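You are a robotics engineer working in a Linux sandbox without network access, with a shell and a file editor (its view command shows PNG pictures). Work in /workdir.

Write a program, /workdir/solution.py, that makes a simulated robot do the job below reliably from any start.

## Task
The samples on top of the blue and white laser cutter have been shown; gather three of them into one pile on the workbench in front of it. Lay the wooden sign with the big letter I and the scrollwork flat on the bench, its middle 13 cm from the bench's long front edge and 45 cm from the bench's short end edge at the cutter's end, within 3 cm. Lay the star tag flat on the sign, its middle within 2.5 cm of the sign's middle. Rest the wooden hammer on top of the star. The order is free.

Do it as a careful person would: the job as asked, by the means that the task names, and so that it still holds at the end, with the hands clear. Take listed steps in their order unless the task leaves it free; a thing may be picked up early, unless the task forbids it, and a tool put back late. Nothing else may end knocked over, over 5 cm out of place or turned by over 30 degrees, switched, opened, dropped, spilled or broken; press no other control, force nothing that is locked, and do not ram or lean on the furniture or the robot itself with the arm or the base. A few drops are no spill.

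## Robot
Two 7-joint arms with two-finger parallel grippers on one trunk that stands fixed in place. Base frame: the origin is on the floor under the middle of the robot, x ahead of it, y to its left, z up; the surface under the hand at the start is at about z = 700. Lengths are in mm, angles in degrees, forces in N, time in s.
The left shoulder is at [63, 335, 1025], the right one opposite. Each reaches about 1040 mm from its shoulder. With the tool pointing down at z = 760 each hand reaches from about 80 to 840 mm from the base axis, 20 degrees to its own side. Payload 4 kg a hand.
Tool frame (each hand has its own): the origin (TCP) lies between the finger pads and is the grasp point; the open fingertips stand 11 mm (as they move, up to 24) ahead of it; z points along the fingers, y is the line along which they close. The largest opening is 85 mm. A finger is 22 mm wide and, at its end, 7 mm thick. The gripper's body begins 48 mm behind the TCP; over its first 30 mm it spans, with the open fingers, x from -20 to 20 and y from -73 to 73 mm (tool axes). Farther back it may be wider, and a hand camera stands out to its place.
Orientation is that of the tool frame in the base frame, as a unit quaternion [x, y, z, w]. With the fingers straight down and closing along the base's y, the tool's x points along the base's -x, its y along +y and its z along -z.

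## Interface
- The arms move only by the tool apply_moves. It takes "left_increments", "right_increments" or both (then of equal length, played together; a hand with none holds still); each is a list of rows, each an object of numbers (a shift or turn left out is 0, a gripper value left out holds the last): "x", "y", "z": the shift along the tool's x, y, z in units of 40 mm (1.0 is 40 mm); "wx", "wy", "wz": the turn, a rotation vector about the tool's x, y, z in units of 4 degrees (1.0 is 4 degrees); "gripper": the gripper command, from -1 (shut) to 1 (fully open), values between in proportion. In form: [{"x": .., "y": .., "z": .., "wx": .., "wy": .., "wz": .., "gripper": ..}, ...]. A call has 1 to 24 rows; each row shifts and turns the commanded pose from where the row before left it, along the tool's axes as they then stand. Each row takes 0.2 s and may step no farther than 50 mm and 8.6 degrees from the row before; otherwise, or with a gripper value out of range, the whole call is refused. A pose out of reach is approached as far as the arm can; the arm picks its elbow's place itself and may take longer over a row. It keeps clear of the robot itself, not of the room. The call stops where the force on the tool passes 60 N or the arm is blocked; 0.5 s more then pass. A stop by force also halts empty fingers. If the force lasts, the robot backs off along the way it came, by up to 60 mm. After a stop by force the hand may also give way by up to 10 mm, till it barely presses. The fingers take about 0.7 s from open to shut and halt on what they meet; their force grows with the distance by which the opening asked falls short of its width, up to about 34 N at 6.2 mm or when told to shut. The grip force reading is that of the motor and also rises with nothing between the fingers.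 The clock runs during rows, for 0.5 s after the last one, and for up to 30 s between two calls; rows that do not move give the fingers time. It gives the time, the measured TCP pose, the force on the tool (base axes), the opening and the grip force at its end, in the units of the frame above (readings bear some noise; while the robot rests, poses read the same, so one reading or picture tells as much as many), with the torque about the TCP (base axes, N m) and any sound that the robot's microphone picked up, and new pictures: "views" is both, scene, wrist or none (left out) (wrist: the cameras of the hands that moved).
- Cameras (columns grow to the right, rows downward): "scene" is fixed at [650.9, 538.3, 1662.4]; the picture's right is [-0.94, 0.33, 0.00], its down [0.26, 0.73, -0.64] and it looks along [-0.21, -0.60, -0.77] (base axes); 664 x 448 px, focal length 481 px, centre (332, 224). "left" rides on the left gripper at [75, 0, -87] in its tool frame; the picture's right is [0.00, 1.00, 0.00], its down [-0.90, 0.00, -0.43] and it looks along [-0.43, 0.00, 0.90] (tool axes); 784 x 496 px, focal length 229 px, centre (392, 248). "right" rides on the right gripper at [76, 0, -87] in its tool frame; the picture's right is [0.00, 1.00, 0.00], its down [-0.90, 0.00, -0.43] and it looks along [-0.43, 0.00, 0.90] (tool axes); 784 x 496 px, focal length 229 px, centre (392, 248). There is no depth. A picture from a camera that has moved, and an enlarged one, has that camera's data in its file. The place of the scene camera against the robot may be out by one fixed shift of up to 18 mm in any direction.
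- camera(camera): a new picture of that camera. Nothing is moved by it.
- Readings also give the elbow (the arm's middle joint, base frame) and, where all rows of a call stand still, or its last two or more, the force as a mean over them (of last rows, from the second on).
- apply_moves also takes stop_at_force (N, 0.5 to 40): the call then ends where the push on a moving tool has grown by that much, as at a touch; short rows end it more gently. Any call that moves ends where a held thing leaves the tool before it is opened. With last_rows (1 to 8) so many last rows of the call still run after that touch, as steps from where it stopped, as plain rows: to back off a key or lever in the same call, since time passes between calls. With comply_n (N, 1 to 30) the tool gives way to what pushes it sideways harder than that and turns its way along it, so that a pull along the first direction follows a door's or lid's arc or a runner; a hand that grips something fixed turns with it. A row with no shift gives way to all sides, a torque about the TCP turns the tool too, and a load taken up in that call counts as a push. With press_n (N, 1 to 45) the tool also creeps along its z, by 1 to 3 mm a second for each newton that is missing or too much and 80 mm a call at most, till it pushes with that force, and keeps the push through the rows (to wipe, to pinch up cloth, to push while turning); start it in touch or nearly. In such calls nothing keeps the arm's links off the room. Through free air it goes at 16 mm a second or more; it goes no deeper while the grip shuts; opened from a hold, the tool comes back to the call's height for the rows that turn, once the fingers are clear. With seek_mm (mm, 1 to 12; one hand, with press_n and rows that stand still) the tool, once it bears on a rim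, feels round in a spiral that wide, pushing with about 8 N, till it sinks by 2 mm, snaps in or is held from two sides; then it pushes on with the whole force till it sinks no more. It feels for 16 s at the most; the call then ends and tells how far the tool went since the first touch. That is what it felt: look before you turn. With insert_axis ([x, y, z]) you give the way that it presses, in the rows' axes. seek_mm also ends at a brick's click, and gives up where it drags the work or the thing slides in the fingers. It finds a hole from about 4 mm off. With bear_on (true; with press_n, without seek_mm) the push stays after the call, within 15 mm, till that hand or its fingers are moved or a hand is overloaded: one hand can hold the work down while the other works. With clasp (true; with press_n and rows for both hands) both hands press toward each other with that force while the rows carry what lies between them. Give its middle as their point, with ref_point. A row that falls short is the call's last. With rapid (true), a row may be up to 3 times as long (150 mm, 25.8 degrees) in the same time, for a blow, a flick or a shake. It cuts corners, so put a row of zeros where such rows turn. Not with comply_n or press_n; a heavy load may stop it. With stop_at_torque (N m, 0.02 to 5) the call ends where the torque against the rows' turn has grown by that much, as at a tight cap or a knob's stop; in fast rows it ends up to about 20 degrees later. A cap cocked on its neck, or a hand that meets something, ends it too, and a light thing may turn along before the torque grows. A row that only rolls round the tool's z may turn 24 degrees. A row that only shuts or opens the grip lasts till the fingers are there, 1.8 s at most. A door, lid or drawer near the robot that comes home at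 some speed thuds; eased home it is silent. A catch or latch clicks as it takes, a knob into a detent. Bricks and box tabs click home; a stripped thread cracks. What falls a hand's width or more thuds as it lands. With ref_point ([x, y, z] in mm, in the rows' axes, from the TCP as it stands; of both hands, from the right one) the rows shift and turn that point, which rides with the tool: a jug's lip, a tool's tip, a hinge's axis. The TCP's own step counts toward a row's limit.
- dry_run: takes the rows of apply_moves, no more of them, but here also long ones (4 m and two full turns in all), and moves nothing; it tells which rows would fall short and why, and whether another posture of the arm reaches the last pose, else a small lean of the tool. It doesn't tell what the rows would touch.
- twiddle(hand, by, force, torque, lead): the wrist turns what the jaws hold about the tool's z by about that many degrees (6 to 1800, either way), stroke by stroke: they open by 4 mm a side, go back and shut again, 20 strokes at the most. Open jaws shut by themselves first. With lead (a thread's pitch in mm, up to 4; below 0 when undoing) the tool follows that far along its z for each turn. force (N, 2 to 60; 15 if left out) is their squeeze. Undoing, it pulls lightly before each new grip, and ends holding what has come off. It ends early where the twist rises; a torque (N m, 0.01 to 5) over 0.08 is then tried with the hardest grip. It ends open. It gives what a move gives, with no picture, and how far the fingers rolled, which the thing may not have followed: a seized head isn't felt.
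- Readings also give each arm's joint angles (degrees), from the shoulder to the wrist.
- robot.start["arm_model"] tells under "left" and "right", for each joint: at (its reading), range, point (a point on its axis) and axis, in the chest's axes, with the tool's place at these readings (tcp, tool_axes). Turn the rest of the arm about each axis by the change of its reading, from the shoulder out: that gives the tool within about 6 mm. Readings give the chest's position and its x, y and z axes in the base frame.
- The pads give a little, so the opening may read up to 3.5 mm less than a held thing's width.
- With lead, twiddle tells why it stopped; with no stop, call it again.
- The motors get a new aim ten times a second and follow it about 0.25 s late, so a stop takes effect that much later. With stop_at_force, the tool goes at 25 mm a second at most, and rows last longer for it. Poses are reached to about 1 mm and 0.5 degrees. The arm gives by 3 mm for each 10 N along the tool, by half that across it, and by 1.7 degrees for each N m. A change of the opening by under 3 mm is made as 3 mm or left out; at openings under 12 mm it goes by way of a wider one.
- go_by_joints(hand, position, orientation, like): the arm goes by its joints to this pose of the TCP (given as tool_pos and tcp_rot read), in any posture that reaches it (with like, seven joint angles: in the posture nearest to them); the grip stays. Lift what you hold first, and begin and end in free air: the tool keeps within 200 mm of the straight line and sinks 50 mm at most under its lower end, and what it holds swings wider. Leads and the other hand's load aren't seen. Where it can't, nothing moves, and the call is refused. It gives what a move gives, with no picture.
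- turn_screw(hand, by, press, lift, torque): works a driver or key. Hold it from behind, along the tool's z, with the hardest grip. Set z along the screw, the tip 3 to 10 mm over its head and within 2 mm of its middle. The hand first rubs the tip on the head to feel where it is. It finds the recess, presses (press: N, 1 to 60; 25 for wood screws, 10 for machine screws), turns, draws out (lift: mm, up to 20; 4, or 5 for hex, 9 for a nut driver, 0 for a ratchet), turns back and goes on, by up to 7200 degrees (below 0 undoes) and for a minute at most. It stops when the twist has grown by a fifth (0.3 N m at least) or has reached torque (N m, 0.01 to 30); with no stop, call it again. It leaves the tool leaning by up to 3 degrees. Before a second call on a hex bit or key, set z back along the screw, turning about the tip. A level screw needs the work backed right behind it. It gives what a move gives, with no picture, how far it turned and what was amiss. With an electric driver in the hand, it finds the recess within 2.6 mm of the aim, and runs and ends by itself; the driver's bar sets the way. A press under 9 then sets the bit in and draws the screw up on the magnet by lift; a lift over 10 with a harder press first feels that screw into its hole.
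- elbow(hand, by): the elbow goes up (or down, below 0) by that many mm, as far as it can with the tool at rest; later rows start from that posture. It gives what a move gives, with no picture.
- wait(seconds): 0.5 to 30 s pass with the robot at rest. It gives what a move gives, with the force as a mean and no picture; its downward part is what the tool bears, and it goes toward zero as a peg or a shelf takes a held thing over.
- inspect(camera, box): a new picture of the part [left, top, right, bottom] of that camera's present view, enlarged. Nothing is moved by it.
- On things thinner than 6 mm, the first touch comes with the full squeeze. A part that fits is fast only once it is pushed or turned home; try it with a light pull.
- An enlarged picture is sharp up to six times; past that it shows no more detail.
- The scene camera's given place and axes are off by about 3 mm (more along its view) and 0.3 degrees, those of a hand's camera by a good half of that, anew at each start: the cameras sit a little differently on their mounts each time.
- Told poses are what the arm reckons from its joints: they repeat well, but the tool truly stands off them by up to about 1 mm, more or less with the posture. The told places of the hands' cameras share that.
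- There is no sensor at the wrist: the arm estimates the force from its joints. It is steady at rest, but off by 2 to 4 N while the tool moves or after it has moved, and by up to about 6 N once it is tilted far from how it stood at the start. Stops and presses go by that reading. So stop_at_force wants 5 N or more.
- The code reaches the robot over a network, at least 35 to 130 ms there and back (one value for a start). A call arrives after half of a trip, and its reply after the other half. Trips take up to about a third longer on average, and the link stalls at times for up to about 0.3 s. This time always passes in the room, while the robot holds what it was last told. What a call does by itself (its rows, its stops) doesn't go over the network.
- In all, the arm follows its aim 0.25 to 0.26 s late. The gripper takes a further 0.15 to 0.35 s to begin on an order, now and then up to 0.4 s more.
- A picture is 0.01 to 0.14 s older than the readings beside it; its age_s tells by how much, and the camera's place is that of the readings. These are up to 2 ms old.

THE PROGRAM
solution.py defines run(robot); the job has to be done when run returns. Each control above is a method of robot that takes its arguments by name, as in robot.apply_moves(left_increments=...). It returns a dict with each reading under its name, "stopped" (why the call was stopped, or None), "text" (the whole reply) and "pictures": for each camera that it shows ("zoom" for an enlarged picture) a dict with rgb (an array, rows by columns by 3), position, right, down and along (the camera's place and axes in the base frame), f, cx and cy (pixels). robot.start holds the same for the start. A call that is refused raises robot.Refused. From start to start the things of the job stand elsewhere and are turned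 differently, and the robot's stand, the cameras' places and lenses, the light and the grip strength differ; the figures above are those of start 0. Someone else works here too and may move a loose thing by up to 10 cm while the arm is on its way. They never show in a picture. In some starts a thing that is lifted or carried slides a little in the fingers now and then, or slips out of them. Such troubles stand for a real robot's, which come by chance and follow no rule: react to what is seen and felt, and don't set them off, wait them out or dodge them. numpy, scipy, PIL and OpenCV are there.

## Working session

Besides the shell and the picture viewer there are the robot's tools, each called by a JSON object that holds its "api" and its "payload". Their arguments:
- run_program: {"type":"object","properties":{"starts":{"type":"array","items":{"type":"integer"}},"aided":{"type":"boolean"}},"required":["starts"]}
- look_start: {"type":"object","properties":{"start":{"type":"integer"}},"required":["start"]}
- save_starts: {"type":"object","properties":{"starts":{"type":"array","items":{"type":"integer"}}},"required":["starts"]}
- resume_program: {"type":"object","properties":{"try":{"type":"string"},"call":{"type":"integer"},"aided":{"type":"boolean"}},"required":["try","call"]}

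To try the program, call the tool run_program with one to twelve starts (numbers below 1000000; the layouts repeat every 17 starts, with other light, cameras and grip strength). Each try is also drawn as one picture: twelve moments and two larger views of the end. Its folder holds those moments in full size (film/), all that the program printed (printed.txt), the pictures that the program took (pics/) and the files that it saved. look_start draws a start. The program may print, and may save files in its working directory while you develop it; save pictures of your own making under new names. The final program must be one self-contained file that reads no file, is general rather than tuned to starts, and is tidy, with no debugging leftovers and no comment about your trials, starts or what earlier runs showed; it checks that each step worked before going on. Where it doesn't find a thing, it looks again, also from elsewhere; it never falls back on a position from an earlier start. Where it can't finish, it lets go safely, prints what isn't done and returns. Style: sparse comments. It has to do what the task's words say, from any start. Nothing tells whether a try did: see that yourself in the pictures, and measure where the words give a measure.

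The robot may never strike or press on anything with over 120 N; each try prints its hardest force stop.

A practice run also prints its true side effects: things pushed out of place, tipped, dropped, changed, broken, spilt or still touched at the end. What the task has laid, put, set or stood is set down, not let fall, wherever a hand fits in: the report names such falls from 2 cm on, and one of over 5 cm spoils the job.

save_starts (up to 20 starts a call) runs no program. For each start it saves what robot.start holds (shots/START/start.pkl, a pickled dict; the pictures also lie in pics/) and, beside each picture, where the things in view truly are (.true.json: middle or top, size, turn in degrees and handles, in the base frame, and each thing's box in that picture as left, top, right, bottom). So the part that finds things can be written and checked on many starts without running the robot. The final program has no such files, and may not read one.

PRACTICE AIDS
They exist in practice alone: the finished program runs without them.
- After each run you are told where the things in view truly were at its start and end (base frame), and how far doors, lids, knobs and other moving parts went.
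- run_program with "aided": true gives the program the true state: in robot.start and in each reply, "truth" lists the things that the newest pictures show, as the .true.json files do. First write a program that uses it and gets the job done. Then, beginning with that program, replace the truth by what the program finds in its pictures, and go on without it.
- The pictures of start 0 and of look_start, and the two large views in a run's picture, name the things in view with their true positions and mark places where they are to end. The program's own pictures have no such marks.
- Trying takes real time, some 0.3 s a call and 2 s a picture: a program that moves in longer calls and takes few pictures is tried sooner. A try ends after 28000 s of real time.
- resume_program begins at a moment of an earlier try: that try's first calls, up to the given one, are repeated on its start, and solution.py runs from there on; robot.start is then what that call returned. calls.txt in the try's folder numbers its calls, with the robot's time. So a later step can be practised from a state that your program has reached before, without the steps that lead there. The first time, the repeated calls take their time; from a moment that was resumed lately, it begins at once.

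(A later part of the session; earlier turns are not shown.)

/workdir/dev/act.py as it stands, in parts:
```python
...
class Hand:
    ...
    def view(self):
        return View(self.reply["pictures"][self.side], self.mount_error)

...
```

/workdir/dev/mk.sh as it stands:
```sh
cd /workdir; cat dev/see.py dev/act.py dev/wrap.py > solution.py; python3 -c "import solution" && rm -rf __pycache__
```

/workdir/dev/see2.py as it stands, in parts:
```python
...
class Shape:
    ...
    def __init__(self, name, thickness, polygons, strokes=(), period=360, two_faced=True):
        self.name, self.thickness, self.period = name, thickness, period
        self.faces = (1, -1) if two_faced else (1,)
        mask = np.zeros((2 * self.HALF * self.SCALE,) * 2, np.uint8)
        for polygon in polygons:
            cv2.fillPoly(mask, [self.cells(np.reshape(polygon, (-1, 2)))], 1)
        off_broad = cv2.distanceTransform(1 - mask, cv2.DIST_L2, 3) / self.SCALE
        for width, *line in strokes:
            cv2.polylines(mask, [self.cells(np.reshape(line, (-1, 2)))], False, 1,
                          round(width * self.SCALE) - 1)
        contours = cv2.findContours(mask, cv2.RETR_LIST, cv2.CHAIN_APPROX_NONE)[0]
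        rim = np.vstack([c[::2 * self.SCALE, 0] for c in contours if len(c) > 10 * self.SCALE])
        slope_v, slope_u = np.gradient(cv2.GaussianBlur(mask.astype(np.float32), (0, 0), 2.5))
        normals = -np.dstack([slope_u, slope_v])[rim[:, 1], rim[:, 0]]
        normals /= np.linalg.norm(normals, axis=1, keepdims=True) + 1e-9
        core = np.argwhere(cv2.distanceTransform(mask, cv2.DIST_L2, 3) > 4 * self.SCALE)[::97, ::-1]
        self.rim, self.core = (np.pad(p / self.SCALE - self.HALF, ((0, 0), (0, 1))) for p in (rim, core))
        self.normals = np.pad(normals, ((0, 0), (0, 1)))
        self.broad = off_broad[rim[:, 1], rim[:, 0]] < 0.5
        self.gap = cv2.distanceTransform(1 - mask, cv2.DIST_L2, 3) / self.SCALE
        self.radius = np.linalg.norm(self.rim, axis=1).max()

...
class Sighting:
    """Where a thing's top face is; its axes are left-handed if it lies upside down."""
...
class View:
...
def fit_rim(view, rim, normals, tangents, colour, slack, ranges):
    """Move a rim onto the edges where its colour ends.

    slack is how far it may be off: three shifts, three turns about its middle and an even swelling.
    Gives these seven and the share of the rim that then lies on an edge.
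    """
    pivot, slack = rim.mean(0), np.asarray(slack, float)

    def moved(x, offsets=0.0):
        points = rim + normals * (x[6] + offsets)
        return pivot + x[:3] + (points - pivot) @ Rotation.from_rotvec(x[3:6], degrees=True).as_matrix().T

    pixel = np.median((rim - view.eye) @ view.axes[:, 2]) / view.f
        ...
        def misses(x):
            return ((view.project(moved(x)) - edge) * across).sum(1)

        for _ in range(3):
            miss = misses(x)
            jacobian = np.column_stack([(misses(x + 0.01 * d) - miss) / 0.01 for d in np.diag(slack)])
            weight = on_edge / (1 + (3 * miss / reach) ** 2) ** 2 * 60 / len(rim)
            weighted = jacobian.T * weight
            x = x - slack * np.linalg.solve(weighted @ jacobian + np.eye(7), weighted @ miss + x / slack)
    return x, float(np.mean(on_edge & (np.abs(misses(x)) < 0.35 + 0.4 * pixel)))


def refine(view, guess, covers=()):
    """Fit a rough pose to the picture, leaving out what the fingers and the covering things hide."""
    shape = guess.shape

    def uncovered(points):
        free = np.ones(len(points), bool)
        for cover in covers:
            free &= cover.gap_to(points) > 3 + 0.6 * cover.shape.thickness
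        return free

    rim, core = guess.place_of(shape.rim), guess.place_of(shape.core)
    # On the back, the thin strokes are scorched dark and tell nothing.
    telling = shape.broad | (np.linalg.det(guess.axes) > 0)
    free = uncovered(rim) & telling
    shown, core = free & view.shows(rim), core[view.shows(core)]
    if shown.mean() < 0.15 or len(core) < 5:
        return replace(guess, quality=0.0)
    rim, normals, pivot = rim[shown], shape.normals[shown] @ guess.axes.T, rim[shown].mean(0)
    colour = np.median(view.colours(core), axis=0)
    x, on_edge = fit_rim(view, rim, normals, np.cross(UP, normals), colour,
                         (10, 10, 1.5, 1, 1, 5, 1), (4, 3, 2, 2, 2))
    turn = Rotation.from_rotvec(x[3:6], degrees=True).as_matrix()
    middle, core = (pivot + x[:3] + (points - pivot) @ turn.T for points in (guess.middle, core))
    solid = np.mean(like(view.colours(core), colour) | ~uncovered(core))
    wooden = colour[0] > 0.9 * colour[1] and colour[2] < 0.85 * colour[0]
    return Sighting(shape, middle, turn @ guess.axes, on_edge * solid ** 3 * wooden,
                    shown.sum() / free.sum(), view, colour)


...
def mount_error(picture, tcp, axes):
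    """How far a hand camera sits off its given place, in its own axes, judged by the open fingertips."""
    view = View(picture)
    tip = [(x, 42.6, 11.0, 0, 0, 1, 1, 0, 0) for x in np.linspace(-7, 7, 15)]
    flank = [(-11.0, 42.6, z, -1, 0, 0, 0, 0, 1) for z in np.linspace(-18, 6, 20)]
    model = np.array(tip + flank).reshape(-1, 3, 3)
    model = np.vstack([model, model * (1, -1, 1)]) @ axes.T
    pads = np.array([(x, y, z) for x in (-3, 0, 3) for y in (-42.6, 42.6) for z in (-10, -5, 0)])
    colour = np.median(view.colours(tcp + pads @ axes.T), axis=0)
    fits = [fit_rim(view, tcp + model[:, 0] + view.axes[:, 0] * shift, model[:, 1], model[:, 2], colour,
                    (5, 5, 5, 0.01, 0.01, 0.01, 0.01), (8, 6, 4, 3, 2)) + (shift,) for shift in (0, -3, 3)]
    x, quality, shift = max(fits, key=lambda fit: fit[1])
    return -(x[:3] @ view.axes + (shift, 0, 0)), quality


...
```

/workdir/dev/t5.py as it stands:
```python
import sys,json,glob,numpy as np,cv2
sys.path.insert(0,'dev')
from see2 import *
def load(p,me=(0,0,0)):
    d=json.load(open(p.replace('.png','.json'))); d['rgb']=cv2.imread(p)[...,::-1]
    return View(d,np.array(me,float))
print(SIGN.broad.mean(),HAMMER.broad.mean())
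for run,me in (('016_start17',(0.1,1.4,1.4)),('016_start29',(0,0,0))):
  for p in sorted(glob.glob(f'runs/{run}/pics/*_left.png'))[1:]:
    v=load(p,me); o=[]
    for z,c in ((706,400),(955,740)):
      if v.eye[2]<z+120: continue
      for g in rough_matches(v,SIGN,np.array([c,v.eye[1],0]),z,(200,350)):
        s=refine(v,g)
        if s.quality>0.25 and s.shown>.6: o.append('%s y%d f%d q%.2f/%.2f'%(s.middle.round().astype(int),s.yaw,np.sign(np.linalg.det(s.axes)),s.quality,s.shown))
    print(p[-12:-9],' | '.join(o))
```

```bash
cd /workdir && python3 - <<'E'
s=open('dev/see.py').read()
s=s.replace("""        for width, *line in strokes:
""","""        off_broad = cv2.distanceTransform(1 - mask, cv2.DIST_L2, 3) / self.SCALE
        for width, *line in strokes:
""")
s=s.replace("""        self.normals = np.pad(normals, ((0, 0), (0, 1)))
""","""        self.normals = np.pad(normals, ((0, 0), (0, 1)))
        self.broad = off_broad[rim[:, 1], rim[:, 0]] < 0.5
""")
s=s.replace("Gives these seven and the share of the rim that then lies on an edge.","Gives these seven and which points of the rim then lie on an edge.")
s=s.replace("return x, float(np.mean(on_edge & (np.abs(misses(x)) < 0.35 + 0.4 * pixel)))","return x, on_edge & (np.abs(misses(x)) < 0.35 + 0.4 * pixel)")
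s=s.replace("""    return Sighting(shape, middle, turn @ guess.axes, on_edge * solid ** 3 * wooden,
""","""    match = on_edge.mean()
    if np.linalg.det(guess.axes) < 0 and shape.broad[shown].sum() > 60:
        # On the back the thin strokes are scorched dark, so only the broad parts stand out.
        match = max(match, 0.8 * on_edge[shape.broad[shown]].mean())
    return Sighting(shape, middle, turn @ guess.axes, match * solid ** 3 * wooden,
""")
s=s.replace("""    x, quality, shift = max(fits, key=lambda fit: fit[1])
    return -(x[:3] @ view.axes + (shift, 0, 0)), quality""","""    x, on_edge, shift = max(fits, key=lambda fit: fit[1].mean())
    return -(x[:3] @ view.axes + (shift, 0, 0)), on_edge.mean()""")
open('dev/see2.py','w').write(s)
E
python3 dev/t5.py; grep -e 'recognise sign' -e 'recognise None' runs/016_start29/events.txt runs/016_start21/events.txt
```

```text
0.29038652130822595 1.0
007 [717  50 954] y0 f1 q0.83/1.00 | [691  50 955] y-179 f-1 q0.28/1.00 | [717  48 955] y0 f-1 q0.50/1.00
011 [717  48 954] y0 f1 q0.70/1.00 | [717  46 955] y0 f-1 q0.53/1.00
016 [719  48 954] y0 f1 q0.63/0.77 | [719  50 955] y0 f-1 q0.51/0.77
036 [358 -21 706] y-176 f-1 q0.56/0.72 | [383 -19 706] y3 f1 q0.26/0.73
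040 [356 -21 706] y-176 f-1 q0.58/0.92 | [382 -19 706] y3 f1 q0.31/0.92
044 
048 
052 [357 -21 706] y-176 f-1 q0.63/0.99 | [382 -19 706] y3 f1 q0.29/0.99 | [382 -18 706] y3 f-1 q0.50/0.99
056 
060 
064 [357 -17 706] y-176 f-1 q0.46/1.00
067 [357 -16 705] y-176 f-1 q0.52/0.61 | [383 -15 706] y3 f1 q0.27/0.60
071 [360 -15 706] y-176 f-1 q0.35/1.00
007 [656  87 955] y0 f1 q0.79/1.00 | [630  87 955] y-179 f-1 q0.27/1.00 | [656  86 955] y0 f-1 q0.48/1.00
011 [655  86 955] y0 f1 q0.80/1.00 | [630  85 955] y-179 f-1 q0.28/1.00 | [655  85 955] y0 f-1 q0.52/1.00
016 [650 172 955] y0 f1 q0.75/0.88 | [625 172 955] y179 f-1 q0.57/0.87 | [650 170 955] y0 f-1 q0.46/0.86
020 [650 172 955] y0 f1 q0.77/1.00 | [624 172 955] y179 f-1 q0.27/1.00 | [650 170 955] y0 f-1 q0.48/1.00
025 [650 172 954] y0 f1 q0.73/0.80 | [625 173 955] y179 f-1 q0.25/0.80 | [650 174 955] y0 f-1 q0.59/0.80
045 [276  76 706] y160 f-1 q0.64/0.97 | [300  68 706] y-19 f1 q0.47/0.98 | [277  78 706] y160 f1 q0.31/0.95 | [301  69 706] y-19 f-1 q0.49/0.96
050 
074 [ 311 -137  705] y154 f-1 q0.60/0.97 | [ 334 -148  706] y-25 f1 q0.33/0.97 | [ 312 -135  706] y154 f1 q0.27/0.98 | [ 335 -146  706] y-25 f-1 q0.38/0.98
079 
101 [312  95 705] y154 f-1 q0.61/0.99 | [335  84 705] y-25 f1 q0.43/0.99 | [312  97 706] y154 f1 q0.27/1.00
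106 
125 [314  92 705] y154 f-1 q0.66/0.64 | [337  81 706] y-25 f1 q0.48/0.63
128 
131 
136 
157 [311  95 705] y154 f-1 q0.30/0.99 | [334  84 706] y-25 f1 q0.26/0.99
162 
180 [314  94 705] y154 f-1 q0.34/0.99 | [337  83 706] y-25 f1 q0.26/1.00
183 [313  94 706] y154 f-1 q0.32/1.00
187 
190 [336  86 706] y-25 f1 q0.31/0.60
197 
219 
runs/016_start29/events.txt: 12  32.4 recognise None sign
runs/016_start29/events.txt: 19  41.5 recognise sign [648.9 173.  953.4] yaw -0.9 f1 q 0.74/0.80 T [649.0, 173.0, 951.0] -91.0 0 d [0.2 0.3 0.5]
runs/016_start29/events.txt: 39  71.5 recognise sign [273.4  75.5 703.2] yaw 160.8 f-1 q 0.62/0.89 T [274.0, 76.0, 701.0] -109.0 180 d [-0.2  0.3  0.7]
runs/016_start29/events.txt: 58  99.5 recognise sign [ 311.8 -135.8  702.7] yaw 154.1 f-1 q 0.58/0.97 T [312.0, -136.0, 701.0] -116.0 180 d [-0.3 -2.4  0.7]
runs/016_start29/events.txt: 62 106.2 recognise sign [ 311.1 -136.8  703.2] yaw 154.1 f-1 q 0.59/0.89 T [312.0, -136.0, 701.0] -116.0 180 d [-0.7 -1.   0.5]
runs/016_start29/events.txt: 81 134.7 recognise sign [312.6  95.3 702.7] yaw 154.8 f-1 q 0.56/1.00 T [313.0, 95.0, 701.0] -115.0 180 d [ 0.6 -1.3  0.7]
runs/016_start29/events.txt:130 201.1 recognise sign [312.4  95.1 702.8] yaw 154.8 f-1 q 0.55/0.99 T [313.0, 95.0, 701.0] -115.0 180 d [-0.2 -0.1  0.1]
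runs/016_start29/events.txt:185 289.6 recognise sign [312.9  95.1 702.8] yaw 154.8 f-1 q 0.52/1.00 T [313.0, 95.0, 701.0] -115.0 180 d [ 0.5 -0.1  0. ]
runs/016_start21/events.txt: 12  31.2 recognise sign [720.9  49.8 953.5] yaw 0.2 f1 q 0.69/0.75 T [719.0, 49.0, 951.0] -90.0 0 d [ 0.6 -1.6 -0.4]
runs/016_start21/events.txt: 32  60.4 recognise sign [344.9 102.1 703.3] yaw 92.3 f1 q 0.77/0.79 T [345.0, 101.0, 701.0] 2.0 0 d [-1.3 -0.  -0.7]
runs/016_start21/events.txt: 51  89.3 recognise sign [ 359.  -135.   703.7] yaw -21.7 f1 q 0.82/1.00 T [358.0, -136.0, 701.0] -112.0 0 d [-1.9 -0.6 -0.3]
runs/016_start21/events.txt: 55  94.8 recognise sign [ 359.3 -135.1  703.2] yaw -21.6 f1 q 0.77/0.79 T [358.0, -136.0, 701.0] -112.0 0 d [ 0.3 -0.1 -0.6]
runs/016_start21/events.txt: 74 122.4 recognise sign [360.9  92.6 703.8] yaw 26.6 f1 q 0.82/1.00 T [360.0, 91.0, 701.0] -63.0 0 d [-0.3 -3.  -0.2]
runs/016_start21/events.txt:119 189.8 recognise sign [359.1  88.9 703.2] yaw 26.1 f1 q 0.81/1.00 T [360.0, 91.0, 701.0] -64.0 0 d [-1.7 -3.7 -0.6]
runs/016_start21/events.txt:164 257.5 recognise sign [361.   91.3 703.3] yaw 26.3 f1 q 0.74/1.00 T [360.0, 91.0, 701.0] -64.0 0 d [1.9 2.4 0.1]
```

```bash
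cd /workdir && cp dev/see.py dev/see_v1.py && mv dev/see2.py dev/see.py && sed -i 's/from see2/from see/' dev/t5.py && sh dev/mk.sh && wc -l solution.py
```

```text
1133 solution.py
```

{"api": "run_program", "payload": {"starts": [35,36,37,38,39,40,41,42,43,44,45,46]}}

```text
start 35: the program ran to its end; ended at 254 s after 152 calls; force stops 0; side effects: none; picture: runs/017_start35/film.png
truly, at the start (base frame, mm): monogram sign middle [769.0, 49.0, 951.0], turned -90.0 degrees; bench front top [410.0, -620.0, 700.0], turned -90.0 degrees; star tag middle [701.0, -224.0, 951.0], turned -90.0 degrees; wooden hammer middle [775.0, 279.0, 959.0], turned -15.0 degrees; laser power switch middle [690.0, -323.0, 952.0], turned to 11.0 degrees (shut -11.0, open 11.0); beam ready key middle [727.0, -289.0, 954.0], slid to -0.0 (shut 0.0, open 3.0); pumpkin tag middle [790.0, -125.0, 951.0], turned -90.0 degrees; spider cutout middle [798.0, -109.0, 957.0], turned -36.0 degrees; spider cutout middle [797.0, -113.0, 954.0], turned -38.0 degrees; test pulse key middle [727.0, -337.0, 954.0], slid to -0.0 (shut 0.0, open 3.0); tube current knob middle [765.0, -339.0, 959.0], turned to 81.0 degrees (shut 0.0, open 270.0); laser lid middle [772.0, 103.0, 945.0], turned to -0.0 degrees (shut 0.0, open 100.0)
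truly, at the end (base frame, mm): monogram sign middle [412.0, 93.0, 701.0], turned -102.0 degrees; bench front top [410.0, -620.0, 700.0], turned -90.0 degrees; star tag middle [413.0, 95.0, 704.0], turned -24.0 degrees; wooden hammer middle [400.0, 78.0, 715.0], turned 25.0 degrees; laser power switch middle [690.0, -323.0, 952.0], turned to 11.0 degrees (shut -11.0, open 11.0); tube current knob middle [765.0, -339.0, 959.0], turned to 81.0 degrees (shut 0.0, open 270.0); design dial middle [600.0, -760.0, 749.0], turned to 50.0 degrees (shut 0.0, open 100.0); console lead middle [567.0, -385.0, 703.0]; white string middle [589.0, 397.0, 701.0]; start key middle [598.0, -817.0, 740.0], slid to -0.0 (shut 0.0, open 3.0)
truly, parts that move: laser power switch turns from -11 (shut) to 11 (open) degrees: 11 at the start, 11 to 11 on the way, 11 at the end; beam ready key slides from 0 (shut) to 3 (open) mm: -0 at the start, -0 to -0 on the way, -0 at the end; test pulse key slides from 0 (shut) to 3 (open) mm: -0 at the start, -0 to -0 on the way, -0 at the end; tube current knob turns from 0 (shut) to 270 (open) degrees: 81 at the start, 81 to 81 on the way, 81 at the end; laser lid turns from 0 (shut) to 100 (open) degrees: -0 at the start, -0 to -0 on the way, -0 at the end; design dial turns from 0 (shut) to 100 (open) degrees: 50 at the start, 50 to 50 on the way, 50 at the end; start key slides from 0 (shut) to 3 (open) mm: -0 at the start, -0 to -0 on the way, -0 at the end; ammeter needle turns from 0 (shut) to 84 (open) degrees: 0 at the start, 0 to 0 on the way, 0 at the end
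The pile is complete.

start 36: the program ran to its end; ended at 162 s after 86 calls; force stops 0; side effects: none; picture: runs/017_start36/film.png
truly, at the start (base frame, mm): monogram sign middle [669.0, -1.0, 951.0], turned -90.0 degrees; bench front top [310.0, -670.0, 700.0], turned -90.0 degrees; star tag middle [601.0, -273.0, 951.0], turned -90.0 degrees; wooden hammer middle [640.0, 188.0, 959.0], turned 11.0 degrees; laser power switch middle [590.0, -373.0, 952.0], turned to 11.0 degrees (shut -11.0, open 11.0); beam ready key middle [627.0, -339.0, 954.0], slid to -0.0 (shut 0.0, open 3.0); test pulse key middle [627.0, -387.0, 954.0], slid to -0.0 (shut 0.0, open 3.0); pumpkin tag middle [690.0, -175.0, 951.0], turned -90.0 degrees; spider cutout middle [698.0, -159.0, 957.0], turned -35.0 degrees; spider cutout middle [697.0, -162.0, 954.0], turned -38.0 degrees; tube current knob middle [665.0, -389.0, 959.0], turned to 81.0 degrees (shut 0.0, open 270.0); laser lid middle [672.0, 53.0, 945.0], turned to -0.0 degrees (shut 0.0, open 100.0); heart tag middle [737.0, -292.0, 960.0], turned -90.0 degrees; heart tag middle [739.0, -286.0, 957.0], turned -87.0 degrees; heart tag middle [739.0, -286.0, 954.0], turned -87.0 degrees; heart tag middle [740.0, -286.0, 951.0], turned -87.0 degrees
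truly, at the end (base frame, mm): monogram sign middle [308.0, 36.0, 701.0], turned -62.0 degrees; bench front top [310.0, -670.0, 700.0], turned -90.0 degrees; star tag middle [313.0, 36.0, 704.0], turned -132.0 degrees; wooden hammer middle [293.0, 38.0, 715.0], turned -11.0 degrees; laser power switch middle [590.0, -373.0, 952.0], turned to 11.0 degrees (shut -11.0, open 11.0); test pulse key middle [627.0, -387.0, 954.0], slid to -0.0 (shut 0.0, open 3.0); tube current knob middle [665.0, -389.0, 959.0], turned to 81.0 degrees (shut 0.0, open 270.0); beam ready key middle [627.0, -339.0, 954.0], slid to -0.0 (shut 0.0, open 3.0); heart tag middle [737.0, -292.0, 960.0], turned -90.0 degrees; heart tag middle [739.0, -286.0, 957.0], turned -87.0 degrees; console lead middle [467.0, -435.0, 703.0]; design dial middle [500.0, -810.0, 749.0], turned to 50.0 degrees (shut 0.0, open 100.0); pumpkin tag middle [690.0, -175.0, 951.0], turned -90.0 degrees; spider cutout middle [697.0, -162.0, 954.0], turned -38.0 degrees; spider cutout middle [698.0, -159.0, 957.0], turned -35.0 degrees; spider cutout middle [860.0, -259.0, 1047.0], turned -94.0 degrees
truly, parts that move: laser power switch turns from -11 (shut) to 11 (open) degrees: 11 at the start, 11 to 11 on the way, 11 at the end; beam ready key slides from 0 (shut) to 3 (open) mm: -0 at the start, -0 to -0 on the way, -0 at the end; test pulse key slides from 0 (shut) to 3 (open) mm: -0 at the start, -0 to -0 on the way, -0 at the end; tube current knob turns from 0 (shut) to 270 (open) degrees: 81 at the start, 81 to 81 on the way, 81 at the end; laser lid turns from 0 (shut) to 100 (open) degrees: -0 at the start, -0 to -0 on the way, -0 at the end; design dial turns from 0 (shut) to 100 (open) degrees: 50 at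 the start, 50 to 50 on the way, 50 at the end
The pile is complete.

start 37: the program ran to its end; ended at 323 s after 219 calls; force stops 0; side effects: none; picture: runs/017_start37/film.png
truly, at the start (base frame, mm): monogram sign middle [669.0, 99.0, 951.0], turned -90.0 degrees; bench front top [310.0, -570.0, 700.0], turned -90.0 degrees; star tag middle [601.0, -174.0, 951.0], turned -90.0 degrees; wooden hammer middle [626.0, 317.0, 959.0], turned 105.0 degrees; laser power switch middle [590.0, -273.0, 952.0], turned to 11.0 degrees (shut -11.0, open 11.0); beam ready key middle [627.0, -239.0, 954.0], slid to -0.0 (shut 0.0, open 3.0); test pulse key middle [627.0, -287.0, 954.0], slid to -0.0 (shut 0.0, open 3.0); pumpkin tag middle [690.0, -75.0, 951.0], turned -90.0 degrees; laser lid middle [672.0, 153.0, 945.0], turned to -0.0 degrees (shut 0.0, open 100.0); spider cutout middle [698.0, -59.0, 957.0], turned -36.0 degrees; spider cutout middle [697.0, -63.0, 954.0], turned -38.0 degrees; tube current knob middle [665.0, -289.0, 959.0], turned to 81.0 degrees (shut 0.0, open 270.0)
truly, at the end (base frame, mm): monogram sign middle [314.0, 149.0, 701.0], turned -29.0 degrees; bench front top [310.0, -570.0, 700.0], turned -90.0 degrees; star tag middle [314.0, 155.0, 704.0], turned 12.0 degrees; wooden hammer middle [305.0, 164.0, 715.0], turned -83.0 degrees; test pulse key middle [627.0, -287.0, 954.0], slid to -0.0 (shut 0.0, open 3.0); laser power switch middle [590.0, -273.0, 952.0], turned to 11.0 degrees (shut -11.0, open 11.0); tube current knob middle [665.0, -289.0, 959.0], turned to 81.0 degrees (shut 0.0, open 270.0); beam ready key middle [627.0, -239.0, 954.0], slid to -0.0 (shut 0.0, open 3.0); design dial middle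 [500.0, -710.0, 749.0], turned to 50.0 degrees (shut 0.0, open 100.0); start key middle [498.0, -767.0, 740.0], slid to -0.0 (shut 0.0, open 3.0); plywood pumpkin face middle [855.0, -305.0, 1041.0], turned -99.0 degrees; pumpkin face cutout middle [856.0, -303.0, 1033.0], turned -98.0 degrees; pumpkin face cutout middle [856.0, -303.0, 1030.0], turned -98.0 degrees; pumpkin face cutout middle [856.0, -303.0, 1027.0], turned -97.0 degrees; pumpkin face cutout middle [856.0, -303.0, 1024.0], turned -98.0 degrees; pumpkin face cutout middle [856.0, -299.0, 1038.0], turned -98.0 degrees
truly, parts that move: laser power switch turns from -11 (shut) to 11 (open) degrees: 11 at the start, 11 to 11 on the way, 11 at the end; beam ready key slides from 0 (shut) to 3 (open) mm: -0 at the start, -0 to -0 on the way, -0 at the end; test pulse key slides from 0 (shut) to 3 (open) mm: -0 at the start, -0 to -0 on the way, -0 at the end; laser lid turns from 0 (shut) to 100 (open) degrees: -0 at the start, -0 to -0 on the way, -0 at the end; tube current knob turns from 0 (shut) to 270 (open) degrees: 81 at the start, 81 to 81 on the way, 81 at the end; design dial turns from 0 (shut) to 100 (open) degrees: 50 at the start, 50 to 50 on the way, 50 at the end; start key slides from 0 (shut) to 3 (open) mm: -0 at the start, -0 to -0 on the way, -0 at the end; pump switch turns from -11 (shut) to 11 (open) degrees: -11 at the start, -11 to -11 on the way, -11 at the end
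The pile is complete.

start 38: the program ran to its end; ended at 160 s after 86 calls; force stops 0; side effects: none; picture: runs/017_start38/film.png
truly, at the start (base frame, mm): monogram sign middle [719.0, 49.0, 951.0], turned -90.0 degrees; bench front top [360.0, -620.0, 700.0], turned -90.0 degrees; star tag middle [651.0, -224.0, 951.0], turned -90.0 degrees; wooden hammer middle [657.0, 253.0, 959.0], turned 39.0 degrees; laser power switch middle [640.0, -323.0, 952.0], turned to 11.0 degrees (shut -11.0, open 11.0); beam ready key middle [677.0, -289.0, 954.0], slid to -0.0 (shut 0.0, open 3.0); pumpkin tag middle [740.0, -125.0, 951.0], turned -90.0 degrees; spider cutout middle [748.0, -109.0, 957.0], turned -36.0 degrees; spider cutout middle [747.0, -113.0, 954.0], turned -38.0 degrees; test pulse key middle [677.0, -337.0, 954.0], slid to -0.0 (shut 0.0, open 3.0)
truly, at the end (base frame, mm): monogram sign middle [362.0, 89.0, 701.0], turned -50.0 degrees; bench front top [360.0, -620.0, 700.0], turned -90.0 degrees; star tag middle [369.0, 89.0, 704.0], turned -1.0 degrees; wooden hammer middle [350.0, 80.0, 715.0], turned -24.0 degrees; laser power switch middle [640.0, -323.0, 952.0], turned to 11.0 degrees (shut -11.0, open 11.0); test pulse key middle [677.0, -337.0, 954.0], slid to -0.0 (shut 0.0, open 3.0); tube current knob middle [715.0, -339.0, 959.0], turned to 81.0 degrees (shut 0.0, open 270.0); beam ready key middle [677.0, -289.0, 954.0], slid to -0.0 (shut 0.0, open 3.0); design dial middle [550.0, -760.0, 749.0], turned to 50.0 degrees (shut 0.0, open 100.0); console lead middle [517.0, -385.0, 703.0]; plywood pumpkin face middle [905.0, -355.0, 1041.0], turned -99.0 degrees; heart tag middle [787.0, -242.0, 960.0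], turned -90.0 degrees; pumpkin face cutout middle [906.0, -353.0, 1030.0], turned -98.0 degrees; pumpkin face cutout middle [906.0, -349.0, 1038.0], turned -98.0 degrees; pumpkin face cutout middle [906.0, -349.0, 1036.0], turned -98.0 degrees; heart tag middle [789.0, -236.0, 957.0], turned -87.0 degrees
truly, parts that move: laser power switch turns from -11 (shut) to 11 (open) degrees: 11 at the start, 11 to 11 on the way, 11 at the end; beam ready key slides from 0 (shut) to 3 (open) mm: -0 at the start, -0 to -0 on the way, -0 at the end; test pulse key slides from 0 (shut) to 3 (open) mm: -0 at the start, -0 to -0 on the way, -0 at the end; tube current knob turns from 0 (shut) to 270 (open) degrees: 81 at the start, 81 to 81 on the way, 81 at the end; design dial turns from 0 (shut) to 100 (open) degrees: 50 at the start, 50 to 50 on the way, 50 at the end; laser lid turns from 0 (shut) to 100 (open) degrees: -0 at the start, -0 to -0 on the way, -0 at the end
The pile is complete.

start 39: the program ran to its end; ended at 160 s after 91 calls; force stops 0; side effects: none; picture: runs/017_start39/film.png
truly, at the start (base frame, mm): monogram sign middle [719.0, 49.0, 951.0], turned -90.0 degrees; bench front top [360.0, -620.0, 700.0], turned -90.0 degrees; star tag middle [651.0, -224.0, 951.0], turned -90.0 degrees; wooden hammer middle [740.0, 255.0, 959.0], turned -103.0 degrees; laser lid middle [722.0, 103.0, 945.0], turned to -0.0 degrees (shut 0.0, open 100.0); laser power switch middle [640.0, -323.0, 952.0], turned to 11.0 degrees (shut -11.0, open 11.0); spare lead middle [536.0, 150.0, 703.0]; beam ready key middle [677.0, -289.0, 954.0], slid to -0.0 (shut 0.0, open 3.0); board scrap middle [533.0, 134.0, 701.0], turned -90.0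 degrees; pumpkin tag middle [740.0, -125.0, 951.0], turned -90.0 degrees
truly, at the end (base frame, mm): monogram sign middle [363.0, 93.0, 701.0], turned -52.0 degrees; bench front top [360.0, -620.0, 700.0], turned -90.0 degrees; star tag middle [366.0, 101.0, 704.0], turned 0.0 degrees; wooden hammer middle [357.0, 108.0, 715.0], turned -95.0 degrees; laser power switch middle [640.0, -323.0, 952.0], turned to 11.0 degrees (shut -11.0, open 11.0); test pulse key middle [677.0, -337.0, 954.0], slid to -0.0 (shut 0.0, open 3.0); tube current knob middle [715.0, -339.0, 959.0], turned to 81.0 degrees (shut 0.0, open 270.0); beam ready key middle [677.0, -289.0, 954.0], slid to -0.0 (shut 0.0, open 3.0); design dial middle [550.0, -760.0, 749.0], turned to 50.0 degrees (shut 0.0, open 100.0); white string middle [539.0, 397.0, 701.0]; console lead middle [517.0, -385.0, 703.0]; heart tag middle [787.0, -242.0, 960.0], turned -90.0 degrees; heart tag middle [789.0, -236.0, 957.0], turned -87.0 degrees; start key middle [548.0, -817.0, 740.0], slid to -0.0 (shut 0.0, open 3.0)
truly, parts that move: laser lid turns from 0 (shut) to 100 (open) degrees: -0 at the start, -0 to -0 on the way, -0 at the end; laser power switch turns from -11 (shut) to 11 (open) degrees: 11 at the start, 11 to 11 on the way, 11 at the end; beam ready key slides from 0 (shut) to 3 (open) mm: -0 at the start, -0 to -0 on the way, -0 at the end; test pulse key slides from 0 (shut) to 3 (open) mm: -0 at the start, -0 to -0 on the way, -0 at the end; tube current knob turns from 0 (shut) to 270 (open) degrees: 81 at the start, 81 to 81 on the way, 81 at the end; design dial turns from 0 (shut) to 100 (open) degrees: 50 at the start, 50 to 50 on the way, 50 at the end; start key slides from 0 (shut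) to 3 (open) mm: -0 at the start, -0 to -0 on the way, -0 at the end
The pile is complete.

start 40: the program ran to its end; ended at 161 s after 88 calls; force stops 0; side effects: none; picture: runs/017_start40/film.png
truly, at the start (base frame, mm): monogram sign middle [719.0, 99.0, 951.0], turned -90.0 degrees; bench front top [360.0, -570.0, 700.0], turned -90.0 degrees; star tag middle [651.0, -174.0, 951.0], turned -90.0 degrees; wooden hammer middle [706.0, 308.0, 959.0], turned -46.0 degrees; laser power switch middle [640.0, -273.0, 952.0], turned to 11.0 degrees (shut -11.0, open 11.0); beam ready key middle [677.0, -239.0, 954.0], slid to -0.0 (shut 0.0, open 3.0); pumpkin tag middle [740.0, -75.0, 951.0], turned -90.0 degrees; spider cutout middle [748.0, -59.0, 957.0], turned -36.0 degrees; spider cutout middle [747.0, -63.0, 954.0], turned -38.0 degrees; test pulse key middle [677.0, -287.0, 954.0], slid to -0.0 (shut 0.0, open 3.0); tube current knob middle [715.0, -289.0, 959.0], turned to 81.0 degrees (shut 0.0, open 270.0); laser lid middle [722.0, 153.0, 945.0], turned to -0.0 degrees (shut 0.0, open 100.0); heart tag middle [787.0, -192.0, 960.0], turned -90.0 degrees; heart tag middle [789.0, -186.0, 957.0], turned -87.0 degrees; heart tag middle [789.0, -186.0, 954.0], turned -87.0 degrees; heart tag middle [790.0, -186.0, 951.0], turned -87.0 degrees
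truly, at the end (base frame, mm): monogram sign middle [362.0, 147.0, 701.0], turned -26.0 degrees; bench front top [360.0, -570.0, 700.0], turned -90.0 degrees; star tag middle [366.0, 141.0, 704.0], turned -132.0 degrees; wooden hammer middle [345.0, 143.0, 715.0], turned -11.0 degrees; laser power switch middle [640.0, -273.0, 952.0], turned to 11.0 degrees (shut -11.0, open 11.0); test pulse key middle [677.0, -287.0, 954.0], slid to -0.0 (shut 0.0, open 3.0); tube current knob middle [715.0, -289.0, 959.0], turned to 81.0 degrees (shut 0.0, open 270.0); design dial middle [550.0, -710.0, 749.0], turned to 50.0 degrees (shut 0.0, open 100.0); white string middle [539.0, 447.0, 701.0]; start key middle [548.0, -767.0, 740.0], slid to -0.0 (shut 0.0, open 3.0); stop key middle [548.0, -805.0, 740.0], slid to -0.0 (shut 0.0, open 3.0); console lead middle [517.0, -335.0, 703.0]; pump switch middle [802.0, -771.0, 839.0], turned to -11.0 degrees (shut -11.0, open 11.0); coin middle [700.0, -695.0, 701.0], turned -90.0 degrees
truly, parts that move: laser power switch turns from -11 (shut) to 11 (open) degrees: 11 at the start, 11 to 11 on the way, 11 at the end; beam ready key slides from 0 (shut) to 3 (open) mm: -0 at the start, -0 to -0 on the way, -0 at the end; test pulse key slides from 0 (shut) to 3 (open) mm: -0 at the start, -0 to -0 on the way, -0 at the end; tube current knob turns from 0 (shut) to 270 (open) degrees: 81 at the start, 81 to 81 on the way, 81 at the end; laser lid turns from 0 (shut) to 100 (open) degrees: -0 at the start, -0 to -0 on the way, -0 at the end; design dial turns from 0 (shut) to 100 (open) degrees: 50 at the start, 50 to 50 on the way, 50 at the end; start key slides from 0 (shut) to 3 (open) mm: -0 at the start, -0 to -0 on the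 way, -0 at the end; stop key slides from 0 (shut) to 3 (open) mm: -0 at the start, -0 to -0 on the way, -0 at the end
The pile is complete.

start 41: the program ran to its end; ended at 168 s after 93 calls; force stops 0; side effects: none; picture: runs/017_start41/film.png
truly, at the start (base frame, mm): monogram sign middle [719.0, 49.0, 951.0], turned -90.0 degrees; bench front top [360.0, -620.0, 700.0], turned -90.0 degrees; star tag middle [651.0, -224.0, 951.0], turned -90.0 degrees; wooden hammer middle [676.0, 260.0, 959.0], turned 91.0 degrees; laser power switch middle [640.0, -323.0, 952.0], turned to 11.0 degrees (shut -11.0, open 11.0); beam ready key middle [677.0, -289.0, 954.0], slid to -0.0 (shut 0.0, open 3.0); pumpkin tag middle [740.0, -125.0, 951.0], turned -90.0 degrees; spider cutout middle [748.0, -109.0, 957.0], turned -36.0 degrees; spider cutout middle [747.0, -113.0, 954.0], turned -38.0 degrees; test pulse key middle [677.0, -337.0, 954.0], slid to -0.0 (shut 0.0, open 3.0)
truly, at the end (base frame, mm): monogram sign middle [362.0, 96.0, 701.0], turned -52.0 degrees; bench front top [360.0, -620.0, 700.0], turned -90.0 degrees; star tag middle [364.0, 95.0, 704.0], turned 0.0 degrees; wooden hammer middle [343.0, 87.0, 715.0], turned -23.0 degrees; laser power switch middle [640.0, -323.0, 952.0], turned to 11.0 degrees (shut -11.0, open 11.0); test pulse key middle [677.0, -337.0, 954.0], slid to -0.0 (shut 0.0, open 3.0); tube current knob middle [715.0, -339.0, 959.0], turned to 81.0 degrees (shut 0.0, open 270.0); beam ready key middle [677.0, -289.0, 954.0], slid to -0.0 (shut 0.0, open 3.0); design dial middle [550.0, -760.0, 749.0], turned to 50.0 degrees (shut 0.0, open 100.0); console lead middle [517.0, -385.0, 703.0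]; heart tag middle [787.0, -242.0, 960.0], turned -90.0 degrees; start key middle [548.0, -817.0, 740.0], slid to -0.0 (shut 0.0, open 3.0); heart tag middle [789.0, -236.0, 957.0], turned -87.0 degrees
truly, parts that move: laser power switch turns from -11 (shut) to 11 (open) degrees: 11 at the start, 11 to 11 on the way, 11 at the end; beam ready key slides from 0 (shut) to 3 (open) mm: -0 at the start, -0 to -0 on the way, -0 at the end; test pulse key slides from 0 (shut) to 3 (open) mm: -0 at the start, -0 to -0 on the way, -0 at the end; tube current knob turns from 0 (shut) to 270 (open) degrees: 81 at the start, 81 to 81 on the way, 81 at the end; design dial turns from 0 (shut) to 100 (open) degrees: 50 at the start, 50 to 50 on the way, 50 at the end; start key slides from 0 (shut) to 3 (open) mm: -0 at the start, -0 to -0 on the way, -0 at the end; laser lid turns from 0 (shut) to 100 (open) degrees: -0 at the start, -0 to -0 on the way, -0 at the end
The pile is complete.

start 42: the program ran to its end; ended at 154 s after 84 calls; force stops 0; side effects: none; picture: runs/017_start42/film.png
truly, at the start (base frame, mm): monogram sign middle [719.0, 49.0, 951.0], turned -90.0 degrees; bench front top [360.0, -620.0, 700.0], turned -90.0 degrees; star tag middle [651.0, -224.0, 951.0], turned -90.0 degrees; wooden hammer middle [708.0, 252.0, 959.0], turned 56.0 degrees; laser power switch middle [640.0, -323.0, 952.0], turned to 11.0 degrees (shut -11.0, open 11.0); pumpkin tag middle [740.0, -125.0, 951.0], turned -90.0 degrees
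truly, at the end (base frame, mm): monogram sign middle [362.0, 96.0, 701.0], turned -53.0 degrees; bench front top [360.0, -620.0, 700.0], turned -90.0 degrees; star tag middle [364.0, 101.0, 704.0], turned 0.0 degrees; wooden hammer middle [357.0, 78.0, 715.0], turned 49.0 degrees; laser power switch middle [640.0, -323.0, 952.0], turned to 11.0 degrees (shut -11.0, open 11.0); tube current knob middle [715.0, -339.0, 959.0], turned to 81.0 degrees (shut 0.0, open 270.0); beam ready key middle [677.0, -289.0, 954.0], slid to -0.0 (shut 0.0, open 3.0); design dial middle [550.0, -760.0, 749.0], turned to 50.0 degrees (shut 0.0, open 100.0); console lead middle [517.0, -385.0, 703.0]; plywood pumpkin face middle [905.0, -355.0, 1041.0], turned -99.0 degrees; heart tag middle [787.0, -242.0, 960.0], turned -90.0 degrees; pumpkin face cutout middle [906.0, -353.0, 1030.0], turned -98.0 degrees; pumpkin face cutout middle [906.0, -353.0, 1027.0], turned -97.0 degrees; pumpkin face cutout middle [906.0, -349.0, 1038.0], turned -98.0 degrees; pumpkin face cutout middle [906.0, -353.0, 1024.0], turned -98.0 degrees; pumpkin face cutout middle [906.0, -349.0, 1036.0], turned -98.0 degrees
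truly, parts that move: laser power switch turns from -11 (shut) to 11 (open) degrees: 11 at the start, 11 to 11 on the way, 11 at the end; test pulse key slides from 0 (shut) to 3 (open) mm: -0 at the start, -0 to -0 on the way, -0 at the end; tube current knob turns from 0 (shut) to 270 (open) degrees: 81 at the start, 81 to 81 on the way, 81 at the end; design dial turns from 0 (shut) to 100 (open) degrees: 50 at the start, 50 to 50 on the way, 50 at the end; laser lid turns from 0 (shut) to 100 (open) degrees: -0 at the start, -0 to -0 on the way, -0 at the end; beam ready key slides from 0 (shut) to 3 (open) mm: -0 at the start, -0 to -0 on the way, -0 at the end
The pile is complete.

start 43: the program ran to its end; ended at 158 s after 84 calls; force stops 0; side effects: none; picture: runs/017_start43/film.png
truly, at the start (base frame, mm): monogram sign middle [769.0, 49.0, 951.0], turned -90.0 degrees; bench front top [410.0, -620.0, 700.0], turned -90.0 degrees; star tag middle [701.0, -224.0, 951.0], turned -90.0 degrees; wooden hammer middle [726.0, 198.0, 959.0], turned 164.0 degrees; laser power switch middle [690.0, -323.0, 952.0], turned to 11.0 degrees (shut -11.0, open 11.0); beam ready key middle [727.0, -289.0, 954.0], slid to -0.0 (shut 0.0, open 3.0); pumpkin tag middle [790.0, -125.0, 951.0], turned -90.0 degrees; test pulse key middle [727.0, -337.0, 954.0], slid to -0.0 (shut 0.0, open 3.0); spider cutout middle [798.0, -109.0, 957.0], turned -36.0 degrees; spider cutout middle [797.0, -113.0, 954.0], turned -38.0 degrees; laser lid middle [772.0, 103.0, 945.0], turned to -0.0 degrees (shut 0.0, open 100.0); tube current knob middle [765.0, -339.0, 959.0], turned to 81.0 degrees (shut 0.0, open 270.0)
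truly, at the end (base frame, mm): monogram sign middle [412.0, 94.0, 701.0], turned -54.0 degrees; bench front top [410.0, -620.0, 700.0], turned -90.0 degrees; star tag middle [415.0, 98.0, 704.0], turned -25.0 degrees; wooden hammer middle [429.0, 96.0, 715.0], turned 168.0 degrees; laser power switch middle [690.0, -323.0, 952.0], turned to 11.0 degrees (shut -11.0, open 11.0); test pulse key middle [727.0, -337.0, 954.0], slid to -0.0 (shut 0.0, open 3.0); tube current knob middle [765.0, -339.0, 959.0], turned to 81.0 degrees (shut 0.0, open 270.0); beam ready key middle [727.0, -289.0, 954.0], slid to -0.0 (shut 0.0, open 3.0); design dial middle [600.0, -760.0, 749.0], turned to 50.0 degrees (shut 0.0, open 100.0); console lead middle [567.0, -385.0, 703.0]; start key middle [598.0, -817.0, 740.0], slid to -0.0 (shut 0.0, open 3.0)
truly, parts that move: laser power switch turns from -11 (shut) to 11 (open) degrees: 11 at the start, 11 to 11 on the way, 11 at the end; beam ready key slides from 0 (shut) to 3 (open) mm: -0 at the start, -0 to -0 on the way, -0 at the end; test pulse key slides from 0 (shut) to 3 (open) mm: -0 at the start, -0 to -0 on the way, -0 at the end; laser lid turns from 0 (shut) to 100 (open) degrees: -0 at the start, -0 to -0 on the way, -0 at the end; tube current knob turns from 0 (shut) to 270 (open) degrees: 81 at the start, 81 to 81 on the way, 81 at the end; design dial turns from 0 (shut) to 100 (open) degrees: 50 at the start, 50 to 50 on the way, 50 at the end; start key slides from 0 (shut) to 3 (open) mm: -0 at the start, -0 to -0 on the way, -0 at the end
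The pile is complete.

start 44: the program ran to its end; ended at 150 s after 83 calls; force stops 0; side effects: none; picture: runs/017_start44/film.png
truly, at the start (base frame, mm): monogram sign middle [719.0, 99.0, 951.0], turned -90.0 degrees; bench front top [360.0, -570.0, 700.0], turned -90.0 degrees; star tag middle [651.0, -173.0, 951.0], turned -90.0 degrees; wooden hammer middle [789.0, 339.0, 959.0], turned 20.0 degrees; laser lid middle [722.0, 153.0, 945.0], turned to -0.0 degrees (shut 0.0, open 100.0); laser power switch middle [640.0, -273.0, 952.0], turned to 11.0 degrees (shut -11.0, open 11.0); beam ready key middle [677.0, -239.0, 954.0], slid to -0.0 (shut 0.0, open 3.0); pumpkin tag middle [740.0, -75.0, 951.0], turned -90.0 degrees; spider cutout middle [748.0, -59.0, 957.0], turned -35.0 degrees; spider cutout middle [747.0, -62.0, 954.0], turned -38.0 degrees; test pulse key middle [677.0, -287.0, 954.0], slid to -0.0 (shut 0.0, open 3.0); spare lead middle [536.0, 200.0, 703.0]; board scrap middle [533.0, 184.0, 701.0], turned -90.0 degrees
truly, at the end (base frame, mm): monogram sign middle [365.0, 153.0, 701.0], turned -30.0 degrees; bench front top [360.0, -570.0, 700.0], turned -90.0 degrees; star tag middle [369.0, 145.0, 704.0], turned -132.0 degrees; wooden hammer middle [364.0, 134.0, 715.0], turned 61.0 degrees; laser power switch middle [640.0, -273.0, 952.0], turned to 11.0 degrees (shut -11.0, open 11.0); test pulse key middle [677.0, -287.0, 954.0], slid to -0.0 (shut 0.0, open 3.0); tube current knob middle [715.0, -289.0, 959.0], turned to 81.0 degrees (shut 0.0, open 270.0); beam ready key middle [677.0, -239.0, 954.0], slid to -0.0 (shut 0.0, open 3.0); design dial middle [550.0, -710.0, 749.0], turned to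 50.0 degrees (shut 0.0, open 100.0); start key middle [548.0, -767.0, 740.0], slid to -0.0 (shut 0.0, open 3.0); stop key middle [548.0, -805.0, 740.0], slid to -0.0 (shut 0.0, open 3.0); console lead middle [517.0, -335.0, 703.0]; coin middle [700.0, -695.0, 701.0], turned -90.0 degrees
truly, parts that move: laser lid turns from 0 (shut) to 100 (open) degrees: -0 at the start, -0 to -0 on the way, -0 at the end; laser power switch turns from -11 (shut) to 11 (open) degrees: 11 at the start, 11 to 11 on the way, 11 at the end; beam ready key slides from 0 (shut) to 3 (open) mm: -0 at the start, -0 to -0 on the way, -0 at the end; test pulse key slides from 0 (shut) to 3 (open) mm: -0 at the start, -0 to -0 on the way, -0 at the end; tube current knob turns from 0 (shut) to 270 (open) degrees: 81 at the start, 81 to 81 on the way, 81 at the end; design dial turns from 0 (shut) to 100 (open) degrees: 50 at the start, 50 to 50 on the way, 50 at the end; start key slides from 0 (shut) to 3 (open) mm: -0 at the start, -0 to -0 on the way, -0 at the end; stop key slides from 0 (shut) to 3 (open) mm: -0 at the start, -0 to -0 on the way, -0 at the end
The pile is complete.

start 45: the program ran to its end; ended at 143 s after 80 calls; force stops 0; side effects: none; picture: runs/017_start45/film.png
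truly, at the start (base frame, mm): monogram sign middle [669.0, 99.0, 951.0], turned -90.0 degrees; bench front top [310.0, -570.0, 700.0], turned -90.0 degrees; star tag middle [601.0, -174.0, 951.0], turned -90.0 degrees; wooden hammer middle [656.0, 321.0, 959.0], turned -130.0 degrees; beam ready key middle [627.0, -239.0, 954.0], slid to -0.0 (shut 0.0, open 3.0); laser power switch middle [590.0, -273.0, 952.0], turned to 11.0 degrees (shut -11.0, open 11.0); pumpkin tag middle [690.0, -75.0, 951.0], turned -90.0 degrees; spider cutout middle [698.0, -59.0, 957.0], turned -36.0 degrees; spider cutout middle [697.0, -63.0, 954.0], turned -38.0 degrees; test pulse key middle [627.0, -287.0, 954.0], slid to -0.0 (shut 0.0, open 3.0); tube current knob middle [665.0, -289.0, 959.0], turned to 81.0 degrees (shut 0.0, open 270.0); heart tag middle [737.0, -192.0, 960.0], turned -90.0 degrees; heart tag middle [739.0, -186.0, 957.0], turned -87.0 degrees; heart tag middle [739.0, -186.0, 954.0], turned -87.0 degrees; heart tag middle [740.0, -186.0, 951.0], turned -87.0 degrees; laser lid middle [672.0, 153.0, 945.0], turned to -0.0 degrees (shut 0.0, open 100.0)
truly, at the end (base frame, mm): monogram sign middle [314.0, 148.0, 701.0], turned -29.0 degrees; bench front top [310.0, -570.0, 700.0], turned -90.0 degrees; star tag middle [314.0, 154.0, 704.0], turned 12.0 degrees; wooden hammer middle [302.0, 164.0, 715.0], turned -83.0 degrees; test pulse key middle [627.0, -287.0, 954.0], slid to -0.0 (shut 0.0, open 3.0); laser power switch middle [590.0, -273.0, 952.0], turned to 11.0 degrees (shut -11.0, open 11.0); tube current knob middle [665.0, -289.0, 959.0], turned to 81.0 degrees (shut 0.0, open 270.0); beam ready key middle [627.0, -239.0, 954.0], slid to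 -0.0 (shut 0.0, open 3.0); design dial middle [500.0, -710.0, 749.0], turned to 50.0 degrees (shut 0.0, open 100.0); start key middle [498.0, -767.0, 740.0], slid to -0.0 (shut 0.0, open 3.0); stop key middle [498.0, -805.0, 740.0], slid to -0.0 (shut 0.0, open 3.0); coin middle [650.0, -695.0, 701.0], turned -90.0 degrees; console lead middle [467.0, -335.0, 703.0]; heart tag middle [737.0, -192.0, 960.0], turned -90.0 degrees; laser lid middle [672.0, 153.0, 945.0], turned to -0.0 degrees (shut 0.0, open 100.0); heart tag middle [739.0, -186.0, 957.0], turned -87.0 degrees
truly, parts that move: beam ready key slides from 0 (shut) to 3 (open) mm: -0 at the start, -0 to -0 on the way, -0 at the end; laser power switch turns from -11 (shut) to 11 (open) degrees: 11 at the start, 11 to 11 on the way, 11 at the end; test pulse key slides from 0 (shut) to 3 (open) mm: -0 at the start, -0 to -0 on the way, -0 at the end; tube current knob turns from 0 (shut) to 270 (open) degrees: 81 at the start, 81 to 81 on the way, 81 at the end; laser lid turns from 0 (shut) to 100 (open) degrees: -0 at the start, -0 to -0 on the way, -0 at the end; design dial turns from 0 (shut) to 100 (open) degrees: 50 at the start, 50 to 50 on the way, 50 at the end; start key slides from 0 (shut) to 3 (open) mm: -0 at the start, -0 to -0 on the way, -0 at the end; pump switch turns from -11 (shut) to 11 (open) degrees: -11 at the start, -11 to -11 on the way, -11 at the end
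The pile is complete.

start 46: the program ran to its end; ended at 196 s after 120 calls; force stops 0; side effects: none; picture: runs/017_start46/film.png
truly, at the start (base frame, mm): monogram sign middle [656.0, 87.0, 951.0], turned -90.0 degrees; bench front top [310.0, -620.0, 700.0], turned -90.0 degrees; star tag middle [601.0, -224.0, 951.0], turned -90.0 degrees; wooden hammer middle [752.0, 285.0, 959.0], turned -13.0 degrees; laser power switch middle [590.0, -323.0, 952.0], turned to 11.0 degrees (shut -11.0, open 11.0); beam ready key middle [627.0, -289.0, 954.0], slid to -0.0 (shut 0.0, open 3.0); pumpkin tag middle [690.0, -125.0, 951.0], turned -90.0 degrees; spider cutout middle [698.0, -109.0, 957.0], turned -36.0 degrees; spider cutout middle [697.0, -113.0, 954.0], turned -38.0 degrees; test pulse key middle [627.0, -337.0, 954.0], slid to -0.0 (shut 0.0, open 3.0); tube current knob middle [665.0, -339.0, 959.0], turned to 81.0 degrees (shut 0.0, open 270.0); heart tag middle [737.0, -242.0, 960.0], turned -90.0 degrees; heart tag middle [739.0, -236.0, 957.0], turned -87.0 degrees; heart tag middle [739.0, -236.0, 954.0], turned -87.0 degrees; heart tag middle [740.0, -236.0, 951.0], turned -87.0 degrees; laser lid middle [672.0, 103.0, 945.0], turned to -0.0 degrees (shut 0.0, open 100.0)
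truly, at the end (base frame, mm): monogram sign middle [317.0, 91.0, 701.0], turned -26.0 degrees; bench front top [310.0, -620.0, 700.0], turned -90.0 degrees; star tag middle [323.0, 87.0, 704.0], turned -133.0 degrees; wooden hammer middle [318.0, 73.0, 715.0], turned 60.0 degrees; laser power switch middle [590.0, -323.0, 952.0], turned to 11.0 degrees (shut -11.0, open 11.0); test pulse key middle [627.0, -337.0, 954.0], slid to -0.0 (shut 0.0, open 3.0); tube current knob middle [665.0, -339.0, 959.0], turned to 81.0 degrees (shut 0.0, open 270.0); beam ready key middle [627.0, -289.0, 954.0], slid to -0.0 (shut 0.0, open 3.0); ammeter needle middle [670.0, -281.0, 953.0], turned to 0.0 degrees (shut 0.0, open 84.0); design dial middle [500.0, -760.0, 749.0], turned to 50.0 degrees (shut 0.0, open 100.0); heart tag middle [737.0, -242.0, 960.0], turned -90.0 degrees; heart tag middle [739.0, -236.0, 957.0], turned -87.0 degrees; console lead middle [467.0, -385.0, 703.0]; start key middle [498.0, -817.0, 740.0], slid to -0.0 (shut 0.0, open 3.0); coin middle [650.0, -745.0, 701.0], turned -90.0 degrees
truly, parts that move: laser power switch turns from -11 (shut) to 11 (open) degrees: 11 at the start, 11 to 11 on the way, 11 at the end; beam ready key slides from 0 (shut) to 3 (open) mm: -0 at the start, -0 to -0 on the way, -0 at the end; test pulse key slides from 0 (shut) to 3 (open) mm: -0 at the start, -0 to -0 on the way, -0 at the end; tube current knob turns from 0 (shut) to 270 (open) degrees: 81 at the start, 81 to 81 on the way, 81 at the end; laser lid turns from 0 (shut) to 100 (open) degrees: -0 at the start, -0 to -0 on the way, -0 at the end; design dial turns from 0 (shut) to 100 (open) degrees: 50 at the start, 50 to 50 on the way, 50 at the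 end; ammeter needle turns from 0 (shut) to 84 (open) degrees: 0 at the start, 0 to 0 on the way, 0 at the end; start key slides from 0 (shut) to 3 (open) mm: -0 at the start, -0 to -0 on the way, -0 at the end
The pile is complete.
```

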